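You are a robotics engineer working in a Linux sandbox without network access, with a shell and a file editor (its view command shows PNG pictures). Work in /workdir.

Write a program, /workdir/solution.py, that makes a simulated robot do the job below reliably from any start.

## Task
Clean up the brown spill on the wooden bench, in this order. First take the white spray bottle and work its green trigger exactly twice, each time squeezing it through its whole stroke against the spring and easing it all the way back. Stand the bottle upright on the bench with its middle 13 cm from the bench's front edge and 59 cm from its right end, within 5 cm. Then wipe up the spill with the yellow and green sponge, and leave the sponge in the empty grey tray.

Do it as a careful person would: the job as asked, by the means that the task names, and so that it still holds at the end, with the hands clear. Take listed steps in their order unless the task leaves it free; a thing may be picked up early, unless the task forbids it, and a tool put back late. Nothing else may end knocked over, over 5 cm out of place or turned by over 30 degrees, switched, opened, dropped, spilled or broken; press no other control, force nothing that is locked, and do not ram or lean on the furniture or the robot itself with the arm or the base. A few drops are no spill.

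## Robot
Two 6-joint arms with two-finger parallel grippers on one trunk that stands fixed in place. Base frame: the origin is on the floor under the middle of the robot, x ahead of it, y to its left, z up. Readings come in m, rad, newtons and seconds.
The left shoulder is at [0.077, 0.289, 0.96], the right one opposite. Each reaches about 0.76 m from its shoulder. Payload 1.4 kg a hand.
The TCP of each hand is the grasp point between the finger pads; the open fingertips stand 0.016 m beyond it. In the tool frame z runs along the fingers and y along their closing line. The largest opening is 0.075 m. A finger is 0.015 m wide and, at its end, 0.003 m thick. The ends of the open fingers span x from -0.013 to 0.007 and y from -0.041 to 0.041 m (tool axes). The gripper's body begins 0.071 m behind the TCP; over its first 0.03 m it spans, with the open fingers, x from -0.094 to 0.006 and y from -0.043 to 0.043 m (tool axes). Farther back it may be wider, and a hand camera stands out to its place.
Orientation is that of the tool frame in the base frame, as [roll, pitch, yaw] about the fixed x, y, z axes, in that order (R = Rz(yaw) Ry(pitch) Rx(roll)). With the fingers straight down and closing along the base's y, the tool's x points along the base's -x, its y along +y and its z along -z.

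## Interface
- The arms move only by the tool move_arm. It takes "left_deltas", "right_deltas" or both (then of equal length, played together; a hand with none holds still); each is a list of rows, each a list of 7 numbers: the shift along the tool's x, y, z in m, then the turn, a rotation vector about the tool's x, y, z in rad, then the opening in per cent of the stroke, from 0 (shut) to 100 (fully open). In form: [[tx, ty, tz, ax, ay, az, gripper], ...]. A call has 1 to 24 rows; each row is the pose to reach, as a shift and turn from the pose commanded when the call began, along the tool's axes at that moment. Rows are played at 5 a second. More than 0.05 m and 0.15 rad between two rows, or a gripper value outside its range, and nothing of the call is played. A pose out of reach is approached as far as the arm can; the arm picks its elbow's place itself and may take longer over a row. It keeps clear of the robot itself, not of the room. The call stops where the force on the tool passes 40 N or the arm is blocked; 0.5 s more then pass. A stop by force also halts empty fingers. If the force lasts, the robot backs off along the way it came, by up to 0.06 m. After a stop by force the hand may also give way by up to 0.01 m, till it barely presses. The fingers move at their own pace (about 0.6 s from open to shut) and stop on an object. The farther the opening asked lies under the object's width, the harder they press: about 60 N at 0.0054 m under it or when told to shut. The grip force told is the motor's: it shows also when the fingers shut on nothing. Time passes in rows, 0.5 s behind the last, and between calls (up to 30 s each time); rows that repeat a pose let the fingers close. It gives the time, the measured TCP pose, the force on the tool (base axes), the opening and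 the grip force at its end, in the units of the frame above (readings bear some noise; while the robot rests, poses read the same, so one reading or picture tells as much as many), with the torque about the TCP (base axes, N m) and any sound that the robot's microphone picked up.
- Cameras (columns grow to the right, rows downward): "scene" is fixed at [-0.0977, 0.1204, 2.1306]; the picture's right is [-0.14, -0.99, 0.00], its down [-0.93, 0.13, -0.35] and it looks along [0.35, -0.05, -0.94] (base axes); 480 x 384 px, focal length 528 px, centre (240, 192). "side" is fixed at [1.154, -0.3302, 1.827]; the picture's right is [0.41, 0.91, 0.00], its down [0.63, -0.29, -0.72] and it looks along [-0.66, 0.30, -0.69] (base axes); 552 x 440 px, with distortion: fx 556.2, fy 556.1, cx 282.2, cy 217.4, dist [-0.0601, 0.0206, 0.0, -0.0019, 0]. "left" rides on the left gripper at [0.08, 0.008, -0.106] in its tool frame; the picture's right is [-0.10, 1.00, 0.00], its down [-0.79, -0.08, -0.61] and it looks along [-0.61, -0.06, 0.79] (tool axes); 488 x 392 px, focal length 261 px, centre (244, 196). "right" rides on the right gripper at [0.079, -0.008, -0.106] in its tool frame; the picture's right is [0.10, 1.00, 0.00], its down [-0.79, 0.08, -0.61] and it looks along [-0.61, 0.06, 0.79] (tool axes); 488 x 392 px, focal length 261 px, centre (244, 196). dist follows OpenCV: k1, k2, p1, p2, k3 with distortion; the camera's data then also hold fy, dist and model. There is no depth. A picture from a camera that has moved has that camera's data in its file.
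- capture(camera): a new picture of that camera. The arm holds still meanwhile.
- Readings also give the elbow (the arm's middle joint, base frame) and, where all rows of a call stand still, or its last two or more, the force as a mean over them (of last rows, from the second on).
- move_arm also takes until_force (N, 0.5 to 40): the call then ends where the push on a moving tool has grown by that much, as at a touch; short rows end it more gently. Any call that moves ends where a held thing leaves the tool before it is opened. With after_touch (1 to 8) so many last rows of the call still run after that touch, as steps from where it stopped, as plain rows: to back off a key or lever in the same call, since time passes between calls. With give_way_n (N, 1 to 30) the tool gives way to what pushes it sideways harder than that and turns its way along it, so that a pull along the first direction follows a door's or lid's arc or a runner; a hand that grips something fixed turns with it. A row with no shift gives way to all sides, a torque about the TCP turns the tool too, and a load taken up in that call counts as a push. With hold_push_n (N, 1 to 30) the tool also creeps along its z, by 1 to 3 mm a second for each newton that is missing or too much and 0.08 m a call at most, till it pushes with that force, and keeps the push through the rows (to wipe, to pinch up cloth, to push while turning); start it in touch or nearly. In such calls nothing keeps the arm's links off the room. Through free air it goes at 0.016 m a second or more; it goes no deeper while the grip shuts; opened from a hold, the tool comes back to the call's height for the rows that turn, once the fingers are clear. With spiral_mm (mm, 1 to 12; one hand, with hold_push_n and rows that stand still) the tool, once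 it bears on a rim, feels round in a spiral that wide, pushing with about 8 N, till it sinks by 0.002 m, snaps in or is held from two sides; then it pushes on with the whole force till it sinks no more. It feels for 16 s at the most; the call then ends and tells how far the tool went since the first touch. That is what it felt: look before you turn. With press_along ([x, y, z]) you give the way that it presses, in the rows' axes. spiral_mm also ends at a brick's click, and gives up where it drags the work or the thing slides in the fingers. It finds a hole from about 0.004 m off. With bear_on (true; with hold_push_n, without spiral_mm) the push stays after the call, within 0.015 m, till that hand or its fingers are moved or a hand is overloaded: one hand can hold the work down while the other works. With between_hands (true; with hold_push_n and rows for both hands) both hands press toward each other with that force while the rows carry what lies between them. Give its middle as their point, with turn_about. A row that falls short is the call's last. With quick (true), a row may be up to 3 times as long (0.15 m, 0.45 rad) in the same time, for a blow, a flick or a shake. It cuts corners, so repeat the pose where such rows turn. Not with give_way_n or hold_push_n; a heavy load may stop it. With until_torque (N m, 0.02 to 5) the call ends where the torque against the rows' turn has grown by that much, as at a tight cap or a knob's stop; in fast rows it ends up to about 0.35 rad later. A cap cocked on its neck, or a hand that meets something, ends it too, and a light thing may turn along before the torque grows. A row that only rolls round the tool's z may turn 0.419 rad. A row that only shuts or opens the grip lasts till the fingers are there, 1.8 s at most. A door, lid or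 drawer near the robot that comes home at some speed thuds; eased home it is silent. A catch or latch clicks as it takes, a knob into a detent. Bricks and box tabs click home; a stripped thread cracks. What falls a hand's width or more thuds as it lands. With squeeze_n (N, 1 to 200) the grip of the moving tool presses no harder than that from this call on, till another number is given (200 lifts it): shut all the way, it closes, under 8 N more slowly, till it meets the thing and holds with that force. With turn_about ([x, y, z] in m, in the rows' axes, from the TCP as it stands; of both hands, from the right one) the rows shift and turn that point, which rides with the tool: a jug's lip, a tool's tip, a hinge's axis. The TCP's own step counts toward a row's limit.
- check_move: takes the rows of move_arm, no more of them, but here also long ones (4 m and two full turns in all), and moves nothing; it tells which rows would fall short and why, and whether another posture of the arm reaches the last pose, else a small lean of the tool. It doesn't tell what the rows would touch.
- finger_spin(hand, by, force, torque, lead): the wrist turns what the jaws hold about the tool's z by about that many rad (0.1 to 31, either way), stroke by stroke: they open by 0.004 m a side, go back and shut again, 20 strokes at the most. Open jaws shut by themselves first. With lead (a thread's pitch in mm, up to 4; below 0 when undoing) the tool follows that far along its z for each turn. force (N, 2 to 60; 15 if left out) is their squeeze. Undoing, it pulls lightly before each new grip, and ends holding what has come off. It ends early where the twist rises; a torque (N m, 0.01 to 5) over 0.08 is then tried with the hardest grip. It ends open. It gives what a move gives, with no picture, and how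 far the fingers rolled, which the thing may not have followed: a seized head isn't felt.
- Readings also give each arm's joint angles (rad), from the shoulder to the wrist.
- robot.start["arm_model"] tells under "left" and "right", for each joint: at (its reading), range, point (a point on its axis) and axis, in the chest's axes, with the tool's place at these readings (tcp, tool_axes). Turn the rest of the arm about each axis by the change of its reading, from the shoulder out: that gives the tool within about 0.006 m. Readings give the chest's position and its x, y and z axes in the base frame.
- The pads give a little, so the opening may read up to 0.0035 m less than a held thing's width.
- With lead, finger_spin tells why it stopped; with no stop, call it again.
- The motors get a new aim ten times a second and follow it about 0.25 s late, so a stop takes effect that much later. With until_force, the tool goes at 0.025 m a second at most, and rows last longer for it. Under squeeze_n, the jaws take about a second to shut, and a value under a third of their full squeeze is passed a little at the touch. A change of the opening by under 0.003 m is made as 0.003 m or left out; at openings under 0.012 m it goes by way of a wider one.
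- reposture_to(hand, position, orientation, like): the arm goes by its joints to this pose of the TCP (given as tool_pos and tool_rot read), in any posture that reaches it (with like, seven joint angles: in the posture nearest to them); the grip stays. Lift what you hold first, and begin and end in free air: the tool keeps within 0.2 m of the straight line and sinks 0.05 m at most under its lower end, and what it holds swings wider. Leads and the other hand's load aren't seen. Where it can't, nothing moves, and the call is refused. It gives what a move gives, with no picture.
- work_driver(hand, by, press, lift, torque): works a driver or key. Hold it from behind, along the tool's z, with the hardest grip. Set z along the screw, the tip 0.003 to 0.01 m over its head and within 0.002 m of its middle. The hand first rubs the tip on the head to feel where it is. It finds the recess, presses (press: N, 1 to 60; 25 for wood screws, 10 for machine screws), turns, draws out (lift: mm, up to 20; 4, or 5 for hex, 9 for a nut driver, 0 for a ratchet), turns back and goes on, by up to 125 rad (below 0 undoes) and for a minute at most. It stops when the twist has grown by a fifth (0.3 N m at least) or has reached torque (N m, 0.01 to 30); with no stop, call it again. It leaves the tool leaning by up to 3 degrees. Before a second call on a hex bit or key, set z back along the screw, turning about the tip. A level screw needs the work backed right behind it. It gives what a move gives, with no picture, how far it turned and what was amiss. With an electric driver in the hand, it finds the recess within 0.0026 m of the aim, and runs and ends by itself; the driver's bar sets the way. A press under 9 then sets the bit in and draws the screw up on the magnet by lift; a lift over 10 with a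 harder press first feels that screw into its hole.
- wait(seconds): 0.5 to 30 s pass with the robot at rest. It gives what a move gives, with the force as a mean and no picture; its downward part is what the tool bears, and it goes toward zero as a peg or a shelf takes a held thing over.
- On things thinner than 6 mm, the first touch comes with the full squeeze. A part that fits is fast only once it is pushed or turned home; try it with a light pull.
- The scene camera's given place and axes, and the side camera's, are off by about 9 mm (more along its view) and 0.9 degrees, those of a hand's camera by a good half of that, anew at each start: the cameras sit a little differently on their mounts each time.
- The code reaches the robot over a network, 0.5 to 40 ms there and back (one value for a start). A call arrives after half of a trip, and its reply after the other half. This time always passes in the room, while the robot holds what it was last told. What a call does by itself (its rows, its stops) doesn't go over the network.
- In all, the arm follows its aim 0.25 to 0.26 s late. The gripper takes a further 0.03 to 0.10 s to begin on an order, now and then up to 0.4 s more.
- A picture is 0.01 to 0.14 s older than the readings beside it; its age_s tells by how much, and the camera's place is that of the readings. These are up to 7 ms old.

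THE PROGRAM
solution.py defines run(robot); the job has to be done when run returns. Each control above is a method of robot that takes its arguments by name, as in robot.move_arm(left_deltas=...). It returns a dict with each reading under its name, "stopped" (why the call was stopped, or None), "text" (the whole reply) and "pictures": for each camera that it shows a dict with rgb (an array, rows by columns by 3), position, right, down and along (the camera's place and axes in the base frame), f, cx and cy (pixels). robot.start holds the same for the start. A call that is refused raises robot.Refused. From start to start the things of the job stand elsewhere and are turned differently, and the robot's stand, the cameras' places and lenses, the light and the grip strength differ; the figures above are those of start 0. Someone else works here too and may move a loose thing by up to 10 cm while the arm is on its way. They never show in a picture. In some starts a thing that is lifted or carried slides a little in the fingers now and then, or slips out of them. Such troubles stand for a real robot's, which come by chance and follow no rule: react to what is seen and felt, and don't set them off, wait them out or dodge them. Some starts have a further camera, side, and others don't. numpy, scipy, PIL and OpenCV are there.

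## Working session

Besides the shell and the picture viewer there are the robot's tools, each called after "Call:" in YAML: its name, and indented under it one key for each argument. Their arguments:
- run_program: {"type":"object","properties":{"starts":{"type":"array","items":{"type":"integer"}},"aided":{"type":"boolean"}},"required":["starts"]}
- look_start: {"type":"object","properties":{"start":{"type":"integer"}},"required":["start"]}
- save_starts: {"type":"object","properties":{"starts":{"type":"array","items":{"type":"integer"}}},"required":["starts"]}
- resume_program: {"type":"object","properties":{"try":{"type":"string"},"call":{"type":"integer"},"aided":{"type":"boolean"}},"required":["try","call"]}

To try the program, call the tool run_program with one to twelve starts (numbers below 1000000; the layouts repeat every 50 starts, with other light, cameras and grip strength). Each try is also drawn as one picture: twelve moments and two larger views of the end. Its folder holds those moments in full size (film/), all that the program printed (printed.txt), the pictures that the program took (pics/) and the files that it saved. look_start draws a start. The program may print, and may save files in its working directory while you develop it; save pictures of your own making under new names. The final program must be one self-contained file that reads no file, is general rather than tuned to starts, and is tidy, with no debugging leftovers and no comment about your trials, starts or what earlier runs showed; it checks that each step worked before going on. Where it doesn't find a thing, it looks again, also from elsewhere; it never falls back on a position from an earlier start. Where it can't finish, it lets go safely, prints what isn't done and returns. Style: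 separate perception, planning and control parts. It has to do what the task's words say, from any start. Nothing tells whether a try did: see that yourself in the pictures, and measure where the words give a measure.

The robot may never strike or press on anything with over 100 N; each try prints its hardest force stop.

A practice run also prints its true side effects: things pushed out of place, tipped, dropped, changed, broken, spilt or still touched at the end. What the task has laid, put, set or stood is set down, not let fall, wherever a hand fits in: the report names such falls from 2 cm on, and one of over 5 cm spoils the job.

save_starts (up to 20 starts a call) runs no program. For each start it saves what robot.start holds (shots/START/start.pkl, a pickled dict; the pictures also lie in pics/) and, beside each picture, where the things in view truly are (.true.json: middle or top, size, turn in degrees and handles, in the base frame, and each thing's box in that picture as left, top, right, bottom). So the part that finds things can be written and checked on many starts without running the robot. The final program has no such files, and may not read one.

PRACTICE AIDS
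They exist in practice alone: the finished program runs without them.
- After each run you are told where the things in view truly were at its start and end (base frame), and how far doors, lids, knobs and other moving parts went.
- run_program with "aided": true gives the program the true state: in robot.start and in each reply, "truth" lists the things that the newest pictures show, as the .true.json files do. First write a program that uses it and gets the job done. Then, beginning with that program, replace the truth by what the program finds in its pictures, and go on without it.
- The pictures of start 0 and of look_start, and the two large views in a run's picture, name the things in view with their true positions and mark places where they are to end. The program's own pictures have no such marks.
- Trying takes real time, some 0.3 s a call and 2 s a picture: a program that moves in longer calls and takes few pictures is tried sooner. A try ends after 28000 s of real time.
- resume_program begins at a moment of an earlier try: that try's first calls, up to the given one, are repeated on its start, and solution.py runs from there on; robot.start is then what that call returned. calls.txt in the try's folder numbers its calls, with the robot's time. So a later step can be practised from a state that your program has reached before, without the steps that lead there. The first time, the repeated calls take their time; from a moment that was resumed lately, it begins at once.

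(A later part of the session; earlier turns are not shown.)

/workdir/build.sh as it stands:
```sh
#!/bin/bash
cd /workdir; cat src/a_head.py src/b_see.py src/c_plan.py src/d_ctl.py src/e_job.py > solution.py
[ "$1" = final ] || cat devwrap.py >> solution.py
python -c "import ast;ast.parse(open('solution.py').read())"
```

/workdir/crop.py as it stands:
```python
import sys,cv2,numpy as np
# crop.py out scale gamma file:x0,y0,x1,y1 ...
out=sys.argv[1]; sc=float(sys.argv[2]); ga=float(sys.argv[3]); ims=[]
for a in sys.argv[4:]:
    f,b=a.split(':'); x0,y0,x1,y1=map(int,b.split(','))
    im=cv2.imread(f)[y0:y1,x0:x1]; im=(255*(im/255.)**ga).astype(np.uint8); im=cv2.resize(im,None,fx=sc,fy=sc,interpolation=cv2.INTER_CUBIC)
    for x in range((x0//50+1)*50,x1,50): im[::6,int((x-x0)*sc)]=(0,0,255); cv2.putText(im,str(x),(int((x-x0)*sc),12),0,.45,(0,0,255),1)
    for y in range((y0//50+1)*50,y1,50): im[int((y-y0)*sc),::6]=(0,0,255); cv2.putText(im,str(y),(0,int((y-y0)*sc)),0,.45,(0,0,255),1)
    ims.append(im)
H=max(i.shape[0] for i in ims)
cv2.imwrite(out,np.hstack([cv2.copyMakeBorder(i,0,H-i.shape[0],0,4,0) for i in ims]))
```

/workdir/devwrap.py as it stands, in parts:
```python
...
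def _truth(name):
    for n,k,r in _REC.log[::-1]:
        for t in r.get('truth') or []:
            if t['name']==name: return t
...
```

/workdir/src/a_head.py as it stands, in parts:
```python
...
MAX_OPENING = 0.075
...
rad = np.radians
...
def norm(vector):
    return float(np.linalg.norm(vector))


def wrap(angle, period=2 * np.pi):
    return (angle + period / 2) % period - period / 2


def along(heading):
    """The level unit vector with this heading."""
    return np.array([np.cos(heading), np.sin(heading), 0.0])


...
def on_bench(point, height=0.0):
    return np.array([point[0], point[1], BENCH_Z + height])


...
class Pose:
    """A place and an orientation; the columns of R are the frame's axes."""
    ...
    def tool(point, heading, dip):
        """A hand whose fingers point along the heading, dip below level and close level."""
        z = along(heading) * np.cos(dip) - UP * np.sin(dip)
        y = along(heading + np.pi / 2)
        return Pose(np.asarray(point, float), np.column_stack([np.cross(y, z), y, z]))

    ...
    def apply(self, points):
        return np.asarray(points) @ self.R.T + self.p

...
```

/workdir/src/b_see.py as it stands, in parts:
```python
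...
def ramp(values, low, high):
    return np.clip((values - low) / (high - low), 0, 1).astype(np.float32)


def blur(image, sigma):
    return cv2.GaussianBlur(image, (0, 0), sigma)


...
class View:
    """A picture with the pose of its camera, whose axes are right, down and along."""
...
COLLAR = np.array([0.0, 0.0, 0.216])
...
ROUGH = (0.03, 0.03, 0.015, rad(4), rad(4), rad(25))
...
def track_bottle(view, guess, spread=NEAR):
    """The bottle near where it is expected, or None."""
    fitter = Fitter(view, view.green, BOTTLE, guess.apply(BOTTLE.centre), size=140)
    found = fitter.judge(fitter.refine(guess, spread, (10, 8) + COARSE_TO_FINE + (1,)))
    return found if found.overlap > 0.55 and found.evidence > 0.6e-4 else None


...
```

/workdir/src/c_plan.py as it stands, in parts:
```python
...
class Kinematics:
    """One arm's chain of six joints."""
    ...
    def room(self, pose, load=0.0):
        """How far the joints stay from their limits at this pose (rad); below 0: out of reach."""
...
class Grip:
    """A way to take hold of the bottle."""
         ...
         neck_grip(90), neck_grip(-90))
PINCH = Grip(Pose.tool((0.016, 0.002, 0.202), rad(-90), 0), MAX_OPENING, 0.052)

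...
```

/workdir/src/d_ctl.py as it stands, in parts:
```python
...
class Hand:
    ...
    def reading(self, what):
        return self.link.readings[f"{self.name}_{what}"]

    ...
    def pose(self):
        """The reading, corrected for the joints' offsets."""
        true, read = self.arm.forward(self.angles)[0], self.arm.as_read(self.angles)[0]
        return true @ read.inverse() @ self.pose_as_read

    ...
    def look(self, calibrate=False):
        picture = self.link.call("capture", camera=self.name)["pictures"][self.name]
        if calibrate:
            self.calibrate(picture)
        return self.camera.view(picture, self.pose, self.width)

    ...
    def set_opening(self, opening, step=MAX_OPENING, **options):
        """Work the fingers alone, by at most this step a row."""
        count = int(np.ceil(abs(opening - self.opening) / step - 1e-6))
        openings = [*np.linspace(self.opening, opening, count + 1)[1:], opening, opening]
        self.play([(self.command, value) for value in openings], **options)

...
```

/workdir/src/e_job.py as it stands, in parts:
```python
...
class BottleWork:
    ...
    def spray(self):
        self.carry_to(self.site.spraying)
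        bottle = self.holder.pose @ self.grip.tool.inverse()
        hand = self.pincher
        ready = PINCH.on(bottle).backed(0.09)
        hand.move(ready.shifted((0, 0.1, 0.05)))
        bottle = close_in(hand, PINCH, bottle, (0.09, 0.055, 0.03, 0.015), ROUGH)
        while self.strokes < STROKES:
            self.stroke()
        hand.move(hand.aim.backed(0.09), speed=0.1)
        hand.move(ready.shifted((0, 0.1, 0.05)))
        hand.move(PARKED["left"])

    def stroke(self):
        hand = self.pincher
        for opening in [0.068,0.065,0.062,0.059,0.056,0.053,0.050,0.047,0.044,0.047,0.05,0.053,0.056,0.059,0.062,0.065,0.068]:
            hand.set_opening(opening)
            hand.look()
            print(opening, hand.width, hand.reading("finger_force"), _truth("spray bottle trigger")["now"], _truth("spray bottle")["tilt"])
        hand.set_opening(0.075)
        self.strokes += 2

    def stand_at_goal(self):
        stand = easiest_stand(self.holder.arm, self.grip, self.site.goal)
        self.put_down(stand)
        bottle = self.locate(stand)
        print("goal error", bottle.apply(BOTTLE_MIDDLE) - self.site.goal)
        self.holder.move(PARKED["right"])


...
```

View /workdir/v/m1.png

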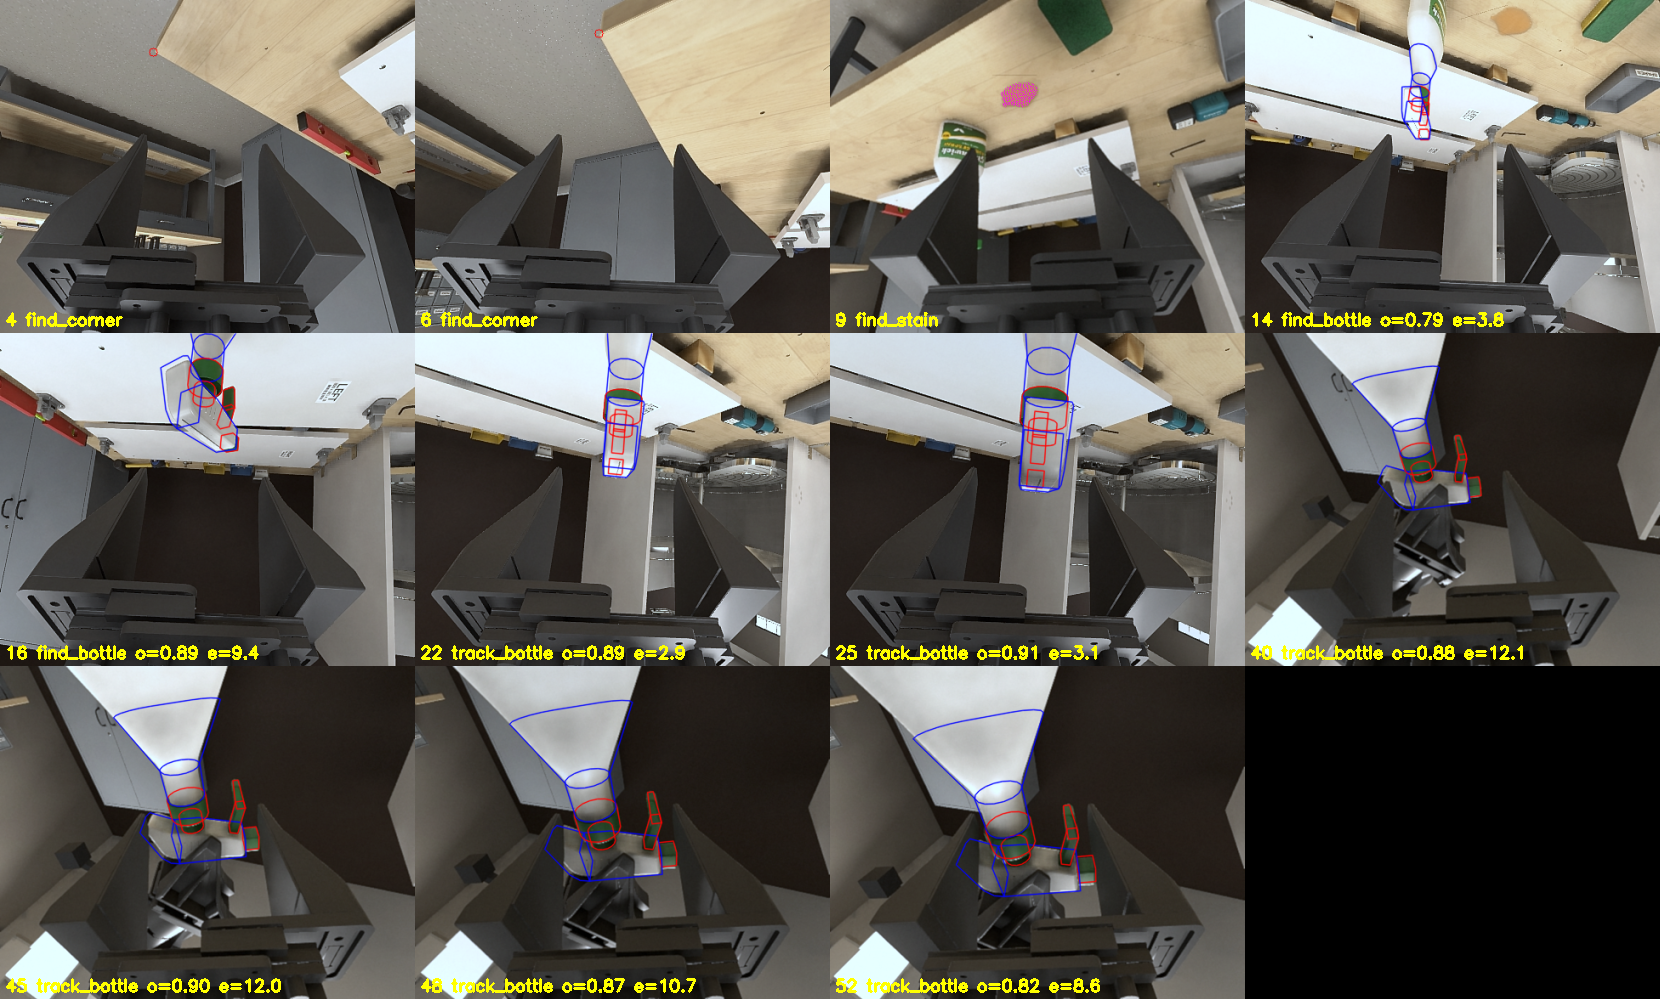

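```bash
cd /workdir && cat > lg.py <<'EOF'
import pickle,sys,numpy as np
np.set_printoptions(suppress=True,precision=4,linewidth=220)
log=pickle.load(open(sys.argv[1]+'/log.pkl','rb')); lo,hi=int(sys.argv[2]),int(sys.argv[3]); hands=sys.argv[4] if len(sys.argv)>4 else 'lr'
for i,(n,k,r) in enumerate(log):
    if not lo<=i<=hi: continue
    s=f'{i} {n[:4]} '+' '.join(f'{a[0]}{len(b)}' if a.endswith('deltas') else f'{a}={b}' for a,b in k.items())
    if 'left_tool_pos' in r:
        s+=f" t={r['t']}"
        for h in ('left','right'):
            if h[0] in hands: s+=f" |{h[0]} {np.array(r[h+'_tool_pos'])} w={r[h+'_gripper_width']} ff={r[h+'_finger_force']} F={np.round(r.get(h+'_mean force',r[h+'_force']),1)}"
    for t in r.get('truth') or []:
        if t['name']=='spray bottle': s+=f" B{t['centre']} tilt{t['tilt']} foot{t['foot_top_z'][0]}"
        if t['name']=='spray bottle trigger': s+=f" trig{t['now']}"
        if t['name']=='sponge': s+=f" S{t['centre']}"
    if r.get('stopped'): s+=' STOP '+r['stopped'][:60]
    print(s)
EOF
python lg.py runs/009_start4 25 63; tail -3 runs/009_start4/calls.txt | cut -c1-200
```

```text
25 capt camera=right trig-0.0 B[0.554, -0.12, 0.855] tilt0 foot0.72 S[0.412, 0.192, 0.736]
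26 move r4 t=45.3 |l [0.2796 0.2687 1.0561] w=0.075 ff=0.0 F=[ 1.  -1.1 -1.3] |r [ 0.5522 -0.1168  0.9841] w=0.075 ff=0.0 F=[-5.2 -3.2 -1.5] trig-0.0 B[0.554, -0.12, 0.855] tilt0 foot0.72 S[0.412, 0.192, 0.736]
27 move r2 t=46.2 |l [0.2796 0.2687 1.0561] w=0.075 ff=0.0 F=[ 0.9 -1.6 -1.3] |r [ 0.5549 -0.1121  0.986 ] w=0.075 ff=0.0 F=[-5.1 -2.2 -1.4] trig-0.0 B[0.554, -0.12, 0.855] tilt0 foot0.72 S[0.412, 0.192, 0.736]
28 move r2 t=47.1 |l [0.2798 0.2687 1.0566] w=0.075 ff=0.0 F=[ 0.2 -0.3 -0.3] |r [ 0.5575 -0.1096  0.9878] w=0.075 ff=0.1 F=[2.8 0.1 2.4] trig-0.0 B[0.554, -0.12, 0.855] tilt0 foot0.72 S[0.412, 0.192, 0.736]
29 move r2 t=48.1 |l [0.2798 0.2687 1.0566] w=0.075 ff=0.1 F=[ 0.3 -0.8 -0.9] |r [ 0.5572 -0.1104  0.9866] w=0.075 ff=0.0 F=[1.  0.1 1. ] trig-0.0 B[0.554, -0.12, 0.855] tilt0 foot0.72 S[0.412, 0.192, 0.736]
30 move r3 t=49.4 |l [0.2798 0.2687 1.0567] w=0.075 ff=0.1 F=[ 0.6 -0.7 -1.1] |r [ 0.5573 -0.1107  0.9864] w=0.036 ff=0.1 F=[ 0.1 -0.   1.6] trig-0.0 B[0.554, -0.12, 0.855] tilt0 foot0.72 S[0.412, 0.192, 0.736]
31 move r11 t=52.1 |l [0.2798 0.2687 1.0568] w=0.075 ff=0.1 F=[ 0.5 -0.8 -1. ] |r [ 0.557  -0.1105  0.9863] w=0.0238 ff=54.6 F=[-0.2 -0.4  1.1] trig-0.0 B[0.554, -0.119, 0.855] tilt0 foot0.72 S[0.412, 0.192, 0.736]
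32 move r5 t=53.6 |l [0.2798 0.2687 1.0568] w=0.075 ff=0.0 F=[ 0.5 -0.7 -0.4] |r [ 0.5577 -0.1099  0.9893] w=0.0238 ff=54.9 F=[ 5.6  0.9 -3.5] trig-0.0 B[0.554, -0.119, 0.855] tilt0 foot0.72 S[0.412, 0.192, 0.736]
33 move r4 t=55.0 |l [0.2798 0.2687 1.0569] w=0.075 ff=0.0 F=[ 0.7 -0.1 -0.7] |r [ 0.5551 -0.1115  1.0022] w=0.0238 ff=54.9 F=[ -3.3  -0.9 -10.5] trig-0.0 B[0.548, -0.121, 0.868] tilt2 foot0.731 S[0.412, 0.192, 0.736]
34 move r2 t=55.9 |l [0.2798 0.2687 1.0569] w=0.075 ff=0.1 F=[-0.3  0.  -1.5] |r [ 0.556  -0.1107  1.0109] w=0.0238 ff=55.1 F=[-10.7  -3.  -13. ] trig-0.0 B[0.549, -0.121, 0.877] tilt1 foot0.741 S[0.412, 0.192, 0.736]
35 move r19 t=60.2 |l [0.2799 0.2688 1.057 ] w=0.075 ff=0.0 F=[ 0.7 -1.3 -0.8] |r [ 0.4664 -0.1005  0.9995] w=0.0238 ff=54.7 F=[ 4.3  0.4 -7.6] trig-0.0 B[0.462, -0.113, 0.868] tilt1 foot0.732 S[0.412, 0.192, 0.736]
36 move r2 t=61.1 |l [0.2799 0.2688 1.057 ] w=0.075 ff=0.2 F=[-0.3 -0.4  0.1] |r [ 0.4631 -0.1024  1.0058] w=0.0238 ff=55.1 F=[ 9.4  2.2 -5.4] trig-0.0 B[0.46, -0.113, 0.874] tilt1 foot0.738 S[0.412, 0.192, 0.736]
37 move l24 t=66.5 |l [0.3866 0.0482 0.9982] w=0.075 ff=0.1 F=[-0.8  0.4  3.7] |r [ 0.463  -0.1027  1.0054] w=0.0238 ff=55.3 F=[ 4.7  1.8 -6.4] trig-0.0 B[0.459, -0.113, 0.874] tilt1 foot0.738 S[0.412, 0.192, 0.736]
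38 move l8 t=68.6 |l [ 0.3846 -0.052   0.9451] w=0.075 ff=0.0 F=[-1.   3.3  1.7] |r [ 0.4629 -0.1028  1.0054] w=0.0238 ff=54.9 F=[ 5.5  1.4 -6.3] trig-0.0 B[0.459, -0.114, 0.874] tilt1 foot0.738 S[0.412, 0.192, 0.736]
39 move l2 t=69.5 |l [ 0.3864 -0.0539  0.9455] w=0.075 ff=0.0 F=[-1.3  3.1  2.7] |r [ 0.4629 -0.1028  1.0054] w=0.0238 ff=54.8 F=[ 4.9  0.7 -5.4] trig-0.0 B[0.459, -0.114, 0.874] tilt1 foot0.738 S[0.412, 0.192, 0.736]
40 capt camera=left trig-0.0 B[0.459, -0.114, 0.874] tilt1 foot0.738 S[0.412, 0.192, 0.736]
41 move l4 t=71.0 |l [ 0.4111 -0.0798  0.9541] w=0.075 ff=0.1 F=[-2.5  3.   2.1] |r [ 0.4628 -0.1028  1.0053] w=0.0238 ff=55.5 F=[ 4.8  1.1 -6.6] trig-0.0 B[0.459, -0.114, 0.874] tilt1 foot0.738 S[0.412, 0.192, 0.736]
42 move l2 t=71.9 |l [ 0.4138 -0.0813  0.9487] w=0.075 ff=0.1 F=[-1.5  2.6 -0.7] |r [ 0.4628 -0.1029  1.0053] w=0.0238 ff=54.7 F=[ 4.8  0.2 -6.8] trig-0.0 B[0.459, -0.114, 0.874] tilt1 foot0.738 S[0.412, 0.192, 0.736]
43 move l2 t=72.8 |l [ 0.4152 -0.081   0.9489] w=0.075 ff=0.0 F=[-1.5  3.1  0.2] |r [ 0.4628 -0.1029  1.0053] w=0.0238 ff=55.4 F=[ 3.8  1.5 -6.1] trig-0.0 B[0.459, -0.114, 0.874] tilt1 foot0.738 S[0.412, 0.192, 0.736]
44 move l2 t=73.7 |l [ 0.4149 -0.0819  0.9494] w=0.075 ff=0.0 F=[-1.7  2.5  0.1] |r [ 0.4627 -0.1029  1.0053] w=0.0238 ff=54.9 F=[ 4.6  2.  -7.4] trig-0.0 B[0.459, -0.114, 0.874] tilt1 foot0.738 S[0.412, 0.192, 0.736]
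45 capt camera=left trig-0.0 B[0.459, -0.114, 0.874] tilt1 foot0.738 S[0.412, 0.192, 0.736]
46 move l3 t=75.0 |l [ 0.4354 -0.0881  0.9531] w=0.075 ff=0.1 F=[-2.   1.6 -1.2] |r [ 0.4627 -0.103   1.005 ] w=0.0238 ff=55.0 F=[ 5.3  0.8 -6.1] trig-0.0 B[0.459, -0.114, 0.874] tilt1 foot0.738 S[0.412, 0.192, 0.736]
47 move l2 t=75.9 |l [ 0.4379 -0.0889  0.9507] w=0.075 ff=0.1 F=[-2.1  3.3  1.3] |r [ 0.4627 -0.103   1.005 ] w=0.0238 ff=54.9 F=[ 4.8  1.5 -7.3] trig-0.0 B[0.459, -0.114, 0.874] tilt1 foot0.738 S[0.412, 0.192, 0.736]
48 capt camera=left trig-0.0 B[0.459, -0.114, 0.874] tilt1 foot0.738 S[0.412, 0.192, 0.736]
49 move l2 t=76.9 |l [ 0.4524 -0.0941  0.9554] w=0.075 ff=0.1 F=[-4.5  5.6  2.1] |r [ 0.4626 -0.103   1.005 ] w=0.0238 ff=55.3 F=[ 6.   1.5 -6.2] trig-0.0 B[0.459, -0.114, 0.874] tilt1 foot0.738 S[0.412, 0.192, 0.736]
50 move l2 t=77.8 |l [ 0.4513 -0.0956  0.9491] w=0.075 ff=0.1 F=[-2.   3.7 -0.1] |r [ 0.4626 -0.103   1.005 ] w=0.0238 ff=54.7 F=[ 4.5  1.2 -7.3] trig-0.0 B[0.459, -0.114, 0.874] tilt1 foot0.738 S[0.412, 0.192, 0.736]
51 move l2 t=78.8 |l [ 0.4518 -0.0968  0.9504] w=0.075 ff=0.0 F=[-2.   2.4  0.8] |r [ 0.4626 -0.1031  1.005 ] w=0.0238 ff=54.8 F=[ 5.1  1.7 -6.1] trig-0.0 B[0.459, -0.114, 0.874] tilt1 foot0.738 S[0.412, 0.192, 0.736]
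52 capt camera=left trig-0.0 B[0.459, -0.114, 0.874] tilt1 foot0.738 S[0.412, 0.192, 0.736]
53 move l4 t=80.2 |l [ 0.4626 -0.1044  0.952 ] w=0.075 ff=0.0 F=[-3.7  4.7 -0.4] |r [ 0.467  -0.106   1.0061] w=0.0238 ff=54.6 F=[ 5.5 -0.3 -7.6] trig-0.0 B[0.467, -0.12, 0.875] tilt1 foot0.739 S[0.412, 0.192, 0.736]
54 move l2 t=81.1 |l [ 0.4661 -0.1055  0.9509] w=0.075 ff=0.0 F=[-4.9  4.   2.3] |r [ 0.4687 -0.107   1.0064] w=0.0238 ff=55.2 F=[ 5.2 -0.4 -7.7] trig-0.0 B[0.47, -0.122, 0.875] tilt2 foot0.738 S[0.412, 0.192, 0.736]
55 move l2 t=82.0 |l [ 0.4658 -0.1055  0.9513] w=0.075 ff=0.1 F=[-3.   2.9 -0.7] |r [ 0.4687 -0.107   1.0065] w=0.0238 ff=54.8 F=[ 5.3 -0.3 -7.4] trig-0.0 B[0.47, -0.122, 0.875] tilt2 foot0.739 S[0.412, 0.192, 0.736]
56 move l2 t=82.9 |l [ 0.4657 -0.1056  0.9514] w=0.075 ff=0.0 F=[-3.   4.1 -0.4] |r [ 0.4687 -0.107   1.0065] w=0.0238 ff=54.7 F=[ 4.5  0.2 -7.3] trig-0.0 B[0.47, -0.122, 0.875] tilt2 foot0.739 S[0.412, 0.192, 0.736]
57 move l3 t=84.3 |l [ 0.466  -0.1056  0.9513] w=0.0679 ff=0.0 F=[-2.8  2.8 -0.2] |r [ 0.4682 -0.1069  1.0065] w=0.0238 ff=54.6 F=[ 5.1 -0.3 -6.9] trig-0.0 B[0.469, -0.121, 0.875] tilt2 foot0.739 S[0.412, 0.192, 0.736]
58 capt camera=left trig-0.0 B[0.469, -0.121, 0.875] tilt2 foot0.739 S[0.412, 0.192, 0.736]
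59 move l3 t=85.4 |l [ 0.4659 -0.1051  0.9514] w=0.065 ff=0.0 F=[-2.8  3.3 -0.2] |r [ 0.468  -0.1068  1.0065] w=0.0238 ff=54.6 F=[ 4.8  0.  -7.5] trig-0.0 B[0.469, -0.121, 0.875] tilt1 foot0.739 S[0.412, 0.192, 0.736]
60 capt camera=left trig-0.0 B[0.469, -0.121, 0.875] tilt1 foot0.739 S[0.412, 0.192, 0.736]
61 move l3 t=86.5 |l [ 0.466  -0.1055  0.9514] w=0.0631 ff=5.7 F=[-3.7  4.3  0.1] |r [ 0.468  -0.1066  1.0067] w=0.0238 ff=54.7 F=[ 5.  -0.1 -6.9] trig1.2 B[0.469, -0.121, 0.875] tilt1 foot0.739 S[0.412, 0.192, 0.736]
62 capt camera=left trig1.2 B[0.469, -0.121, 0.875] tilt1 foot0.739 S[0.412, 0.192, 0.736]
63 move l3 t=87.8 |l [ 0.461  -0.1093  0.9432] w=0.0589 ff=10.6 F=[-1.8  1.4 -0.4] |r [ 0.4647 -0.109   0.9956] w=0.0238 ff=55.7 F=[ 4.7  0.2 -7.1] trig9.5 B[0.462, -0.124, 0.866] tilt2 foot0.73 S[0.412, 0.192, 0.736] STOP stopped in row 2 (left hand): the held thing left the tool; 
61 86.5 s move_arm
62 86.5 s capture
63 87.8 s move_arm
```

```bash
cd /workdir && ls runs/009_start4/film | tail -4 && python crop.py v/m1.png 3 0.6 runs/009_start4/pics/064_left.png:110,110,380,330 runs/009_start4/pics/071_left.png:110,110,380,330
```

```text
08_72s.png
09_77s.png
10_88s.png
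11_88s.png
```

View /workdir/v/m1.png

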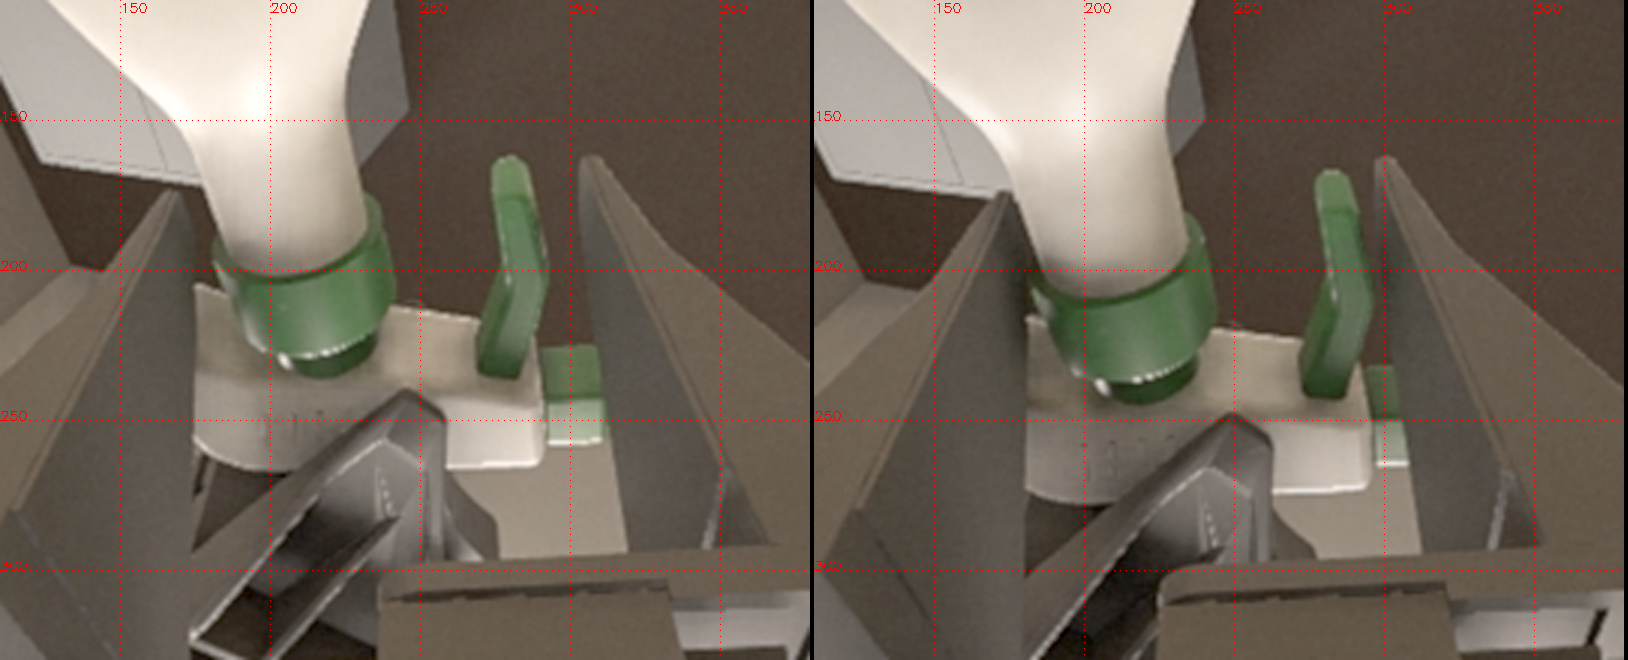

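View /workdir/runs/009_start4/film.png

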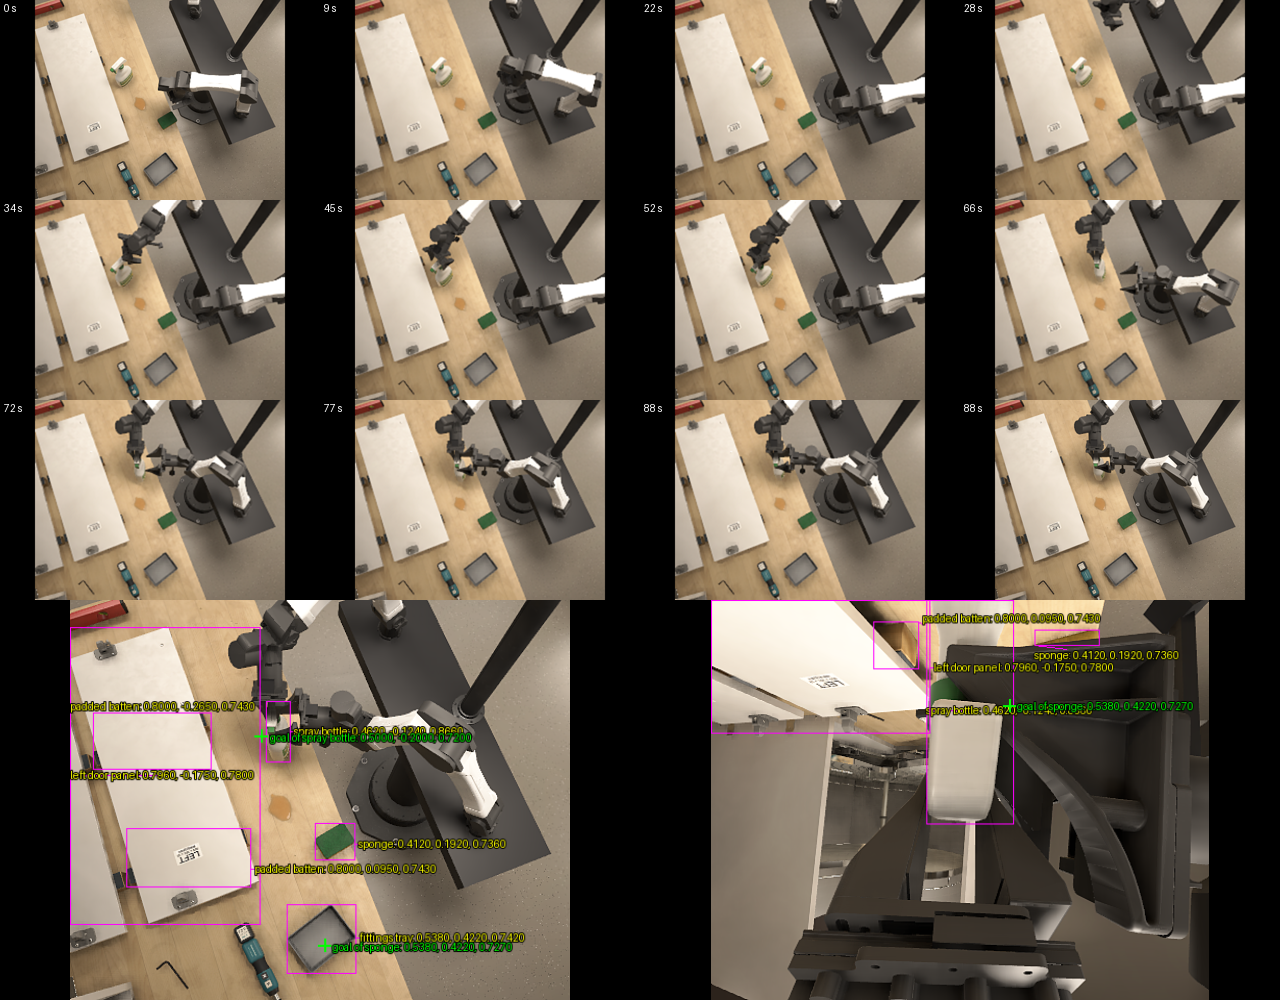

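```bash
cd /workdir && ls runs/009_start4/ runs/009_start4/film && python - <<'EOF'
import cv2
im=cv2.imread('/workdir/runs/009_start4/film.png'); print(im.shape)
c=im[600:1000,860:1210]; c=(255*(c/255.)**0.55).astype('uint8')
cv2.imwrite('/workdir/v/m1.png',cv2.resize(c[::-1,::-1],None,fx=2.6,fy=2.6,interpolation=cv2.INTER_CUBIC))
EOF
```

```text
runs/009_start4/:
calls.txt
film
film.png
log.pkl
notes.pkl
pics
printed.txt
solution.py

runs/009_start4/film:
00_0s.png
01_9s.png
02_22s.png
03_28s.png
04_34s.png
05_45s.png
06_52s.png
07_66s.png
08_72s.png
09_77s.png
10_88s.png
11_88s.png
(1000, 1280, 3)
```

View /workdir/v/m1.png

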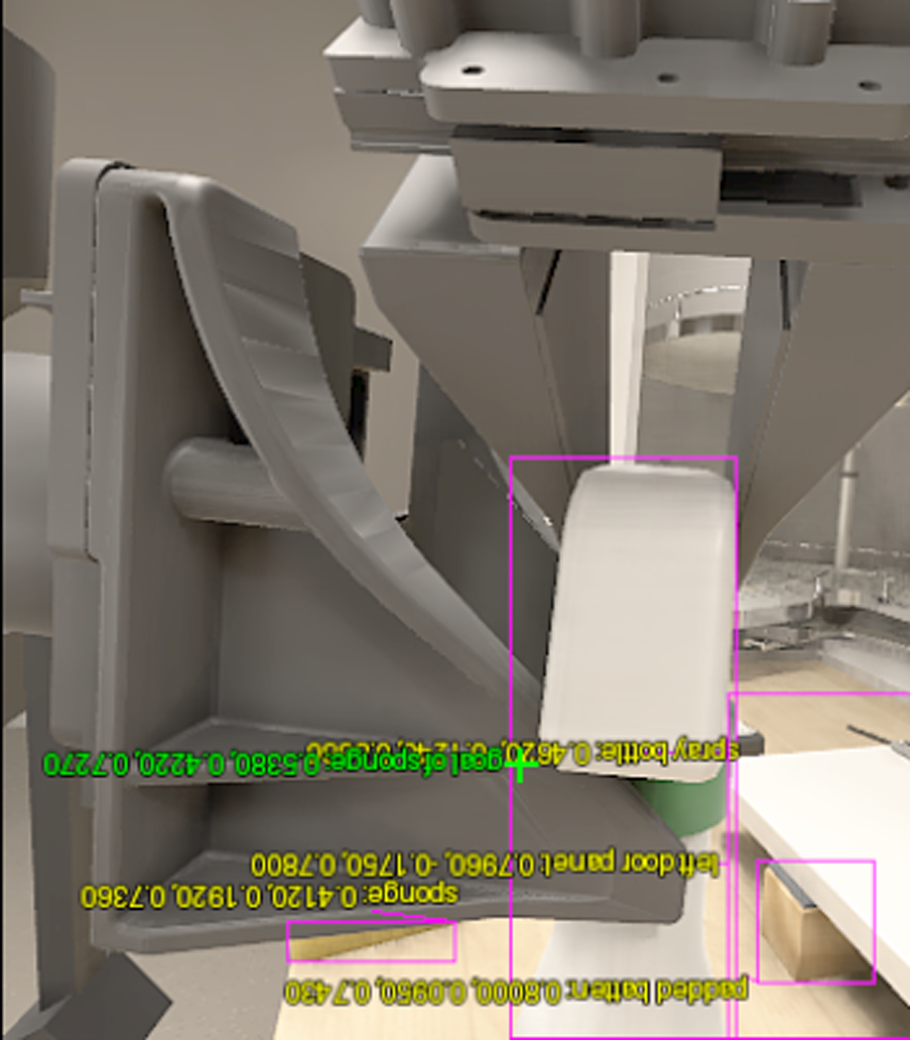

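```bash
cd /workdir && python - <<'EOF'
s=open('src/c_plan.py').read()
s=s.replace("PINCH = Grip(Pose.tool((0.016, 0.002, 0.202), rad(-90), 0), MAX_OPENING, 0.052)",
"PINCH = Grip(Pose.tool((0.016, 0.006, 0.199), rad(-90), rad(-5)), MAX_OPENING, 0.052)")
open('src/c_plan.py','w').write(s)
s=open('src/e_job.py').read()
s=s.replace("(0.09, 0.055, 0.03, 0.015)","(0.09, 0.05, 0.025)")
a=s.index("        for opening in [0.068"); b=s.index("    def stand_at_goal")
s=s[:a]+'''        def say(): print(hand.opening, hand.width, hand.reading("finger_force"), _truth("spray bottle trigger")["now"], _truth("spray bottle")["tilt"], _truth("spray bottle")["centre"])
        hand.set_opening(0.072); say()
        hand.set_opening(0.042, step=0.003, squeeze_n=30 if self.strokes==0 else 45); say()
        hand.look()
        hand.set_opening(0.072, step=0.003); say()
        hand.look()
        self.strokes += 1

'''+s[b:]
open('src/e_job.py','w').write(s)
EOF
./build.sh
```

```text
(no output)
```

Call:
run_program:
  starts: [4]
  aided: true

```text
start 4: the program ran to its end; ended at 127 s after 72 calls; force stops 0; side effects: sponge was laid on the spill, not wiped over it; picture: runs/010_start4/film.png
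truly, at the start (base frame, m): spray bottle trigger middle [0.586, -0.101, 0.945], turned to -0.0 degrees (shut 0.0, open 20.0); spray bottle middle [0.554, -0.12, 0.855], turned -150.0 degrees; bench front strip top [0.5, 0.1, 0.72], turned -90.0 degrees; sponge middle [0.412, 0.192, 0.736]; fittings tray middle [0.538, 0.422, 0.742], turned -73.0 degrees
truly, at the end (base frame, m): spray bottle trigger middle [0.511, -0.217, 0.945], turned to -0.0 degrees (shut 0.0, open 20.0); spray bottle middle [0.475, -0.211, 0.855], turned 171.0 degrees; bench front strip top [0.5, 0.1, 0.72], turned -90.0 degrees; sponge middle [0.412, 0.192, 0.736]; fittings tray middle [0.538, 0.422, 0.742], turned -73.0 degrees
truly, parts that move: spray bottle trigger turns from 0 (shut) to 20 (open) degrees: -0 at the start, -0 to 20 on the way, -0 at the end
goal [ 0.488 -0.208  0.72 ] spill [0.5247 0.0448 0.72  ]
0.072 0.072 0.1 -0.0 1 [0.464, -0.113, 0.874]
   # 50 heard: click
0.042 0.0532 25.9 20.0 1 [0.465, -0.11, 0.875]
0.072 0.0725 0.1 -0.0 1 [0.466, -0.112, 0.875]
0.072 0.0725 0.1 -0.0 1 [0.465, -0.112, 0.875]
   # 55 heard: click
0.042 0.0526 43.5 20.0 1 [0.465, -0.108, 0.876]
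0.072 0.0723 0.1 -0.0 1 [0.465, -0.111, 0.875]
goal error [-0.0016 -0.001   0.1341]
```

```bash
cd /workdir && python - <<'EOF'
import pickle
log=pickle.load(open('/workdir/runs/010_start4/log.pkl','rb'))
print({k:v for k,v in log[50][2].items() if not k.startswith(('left_','right_','chest','truth','text'))})
EOF
cat > t8.py <<'EOF'
from lib import *
def unview(v):
    V=View({'rgb':v[3],'f':v[5],'cx':v[6][0]+.5,'cy':v[6][1]+.5},Pose(v[1],v[2])); V.clear=v[4].astype(np.float32); return V
def newgreen(self):
    red, green, blue = cv2.split(blur(self.rgb, 0.5))
    sure = (green - np.maximum(red, blue)) / (green + 20) > 0.14
    excess = green - (red + blue) / 2
    peak = cv2.dilate(excess * sure, np.ones((5, 5), np.uint8))
    rim = ramp(excess / np.maximum(peak, 1), 0.2, 0.8) * (peak > 0)
    return np.maximum(rim, cv2.erode(np.uint8(sure), np.ones((3, 3), np.uint8)))
for run in sys.argv[1:]:
  notes=pickle.load(open(run+'/notes.pkl','rb')); log=pickle.load(open(run+'/log.pkl','rb'))
  for i,name,a,o in notes:
    if 'bottle' not in name or o is None: continue
    t={x['name']:x for x in log[i][2].get('truth') or []}
    s=f'{i} {name}'
    for mode in (0,1):
        V=unview(a[0])
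        if mode: V.__dict__['green']=newgreen(V)
        f=track_bottle(V,Pose(o[1],o[2]),ROUGH)
        e=f.pose.apply((0.0362,0,0.248))-t["spray bottle trigger"]["pivot"]; ray=f.pose.apply(COLLAR)-V.pose.p
        s+=f' | {np.round(1000*e)} range {1000*e@ray/norm(ray):.0f}/{1000*norm(ray):.0f} dh={np.degrees(wrap(f.pose.heading-rad(t["spray bottle"]["yaw"]+180))):.0f} lean={np.degrees(f.pose.lean):.0f} o={f.overlap:.2f}'
    print(s)
EOF
python t8.py runs/010_start4
cat > t7.py <<'EOF'
from lib import *
st=pickle.load(open('shots/0/start.pkl','rb'))
chest=Pose(np.array(st['chest position']),np.array(st['chest axes']).T)
L=Kinematics(st['arm_model']['left'],chest)
print(L.limits)
for be in [(0.55,0),(0.55,0.05),(0.55,0.1),(0.5,0),(0.45,0),(0.5,0.1)]:
    sp=on_bench(np.array(be)+(0.02,-0.06),0.024); out=[]
    for ext in (0,0.03):
      for H in (-60,-35,-10):
        ok=[D for D in range(30,91,2) if L.room(Pose.tool(sp+ext*along(rad(-35)),rad(H),rad(D)),-6)>0.02]
        out.append((ext,H,max(ok) if ok else None))
    print(be,out)
EOF
python t7.py
```

```text
{'stopped': None, 't': 79.9, "left joints allow a turn about the tool's z of": [1.92, -1.92], 'heard': 'click', 'pictures': {}}
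14 find_bottle | [12. 13. -4.] range 14/393 dh=1 lean=1 o=0.86 | [10. 12. -3.] range 12/391 dh=1 lean=1 o=0.76
16 find_bottle | [11.  6. -7.] range 12/247 dh=1 lean=2 o=0.89 | [ 7.  6. -4.] range 7/240 dh=-0 lean=2 o=0.89
21 track_bottle | [ 9.  7. -1.] range 11/211 dh=-0 lean=2 o=0.90 | [8. 5. 0.] range 9/209 dh=-1 lean=2 o=0.87
26 track_bottle | [ 6.  9. -2.] range 10/169 dh=0 lean=2 o=0.90 | [ 6.  8. -1.] range 9/168 dh=-0 lean=2 o=0.88
38 track_bottle | [ 1. -1.  9.] range 5/234 dh=-1 lean=3 o=0.89 | [-0. -1.  9.] range 5/235 dh=-0 lean=3 o=0.86
43 track_bottle | [ 2. -1. 10.] range 8/196 dh=-3 lean=2 o=0.88 | [ 1. -1. 10.] range 7/195 dh=-4 lean=1 o=0.86
46 track_bottle | [ 3. -0. 11.] range 9/178 dh=1 lean=3 o=0.83 | [ 2. -0. 10.] range 7/173 dh=-4 lean=2 o=0.82
71 find_bottle | [ 9.  4. -1.] range 8/233 dh=-1 lean=2 o=0.90 | [8. 4. 0.] range 7/231 dh=-0 lean=2 o=0.90
[[-2.5831 -1.5359  0.0349 -1.5359  0.0349 -2.0595]
 [ 3.0194  2.0595  3.0543  1.5359  3.1067  2.0595]]
(0.55, 0) [(0, -60, 56), (0, -35, 58), (0, -10, 56), (0.03, -60, 46), (0.03, -35, 50), (0.03, -10, 46)]
(0.55, 0.05) [(0, -60, 62), (0, -35, 64), (0, -10, 64), (0.03, -60, 54), (0.03, -35, 56), (0.03, -10, 56)]
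(0.55, 0.1) [(0, -60, 68), (0, -35, 70), (0, -10, 70), (0.03, -60, 60), (0.03, -35, 62), (0.03, -10, 62)]
(0.5, 0) [(0, -60, 66), (0, -35, 68), (0, -10, 66), (0.03, -60, 58), (0.03, -35, 60), (0.03, -10, 58)]
(0.45, 0) [(0, -60, 76), (0, -35, 76), (0, -10, 76), (0.03, -60, 68), (0.03, -35, 70), (0.03, -10, 68)]
(0.5, 0.1) [(0, -60, 80), (0, -35, 80), (0, -10, 80), (0.03, -60, 72), (0.03, -35, 74), (0.03, -10, 72)]
```

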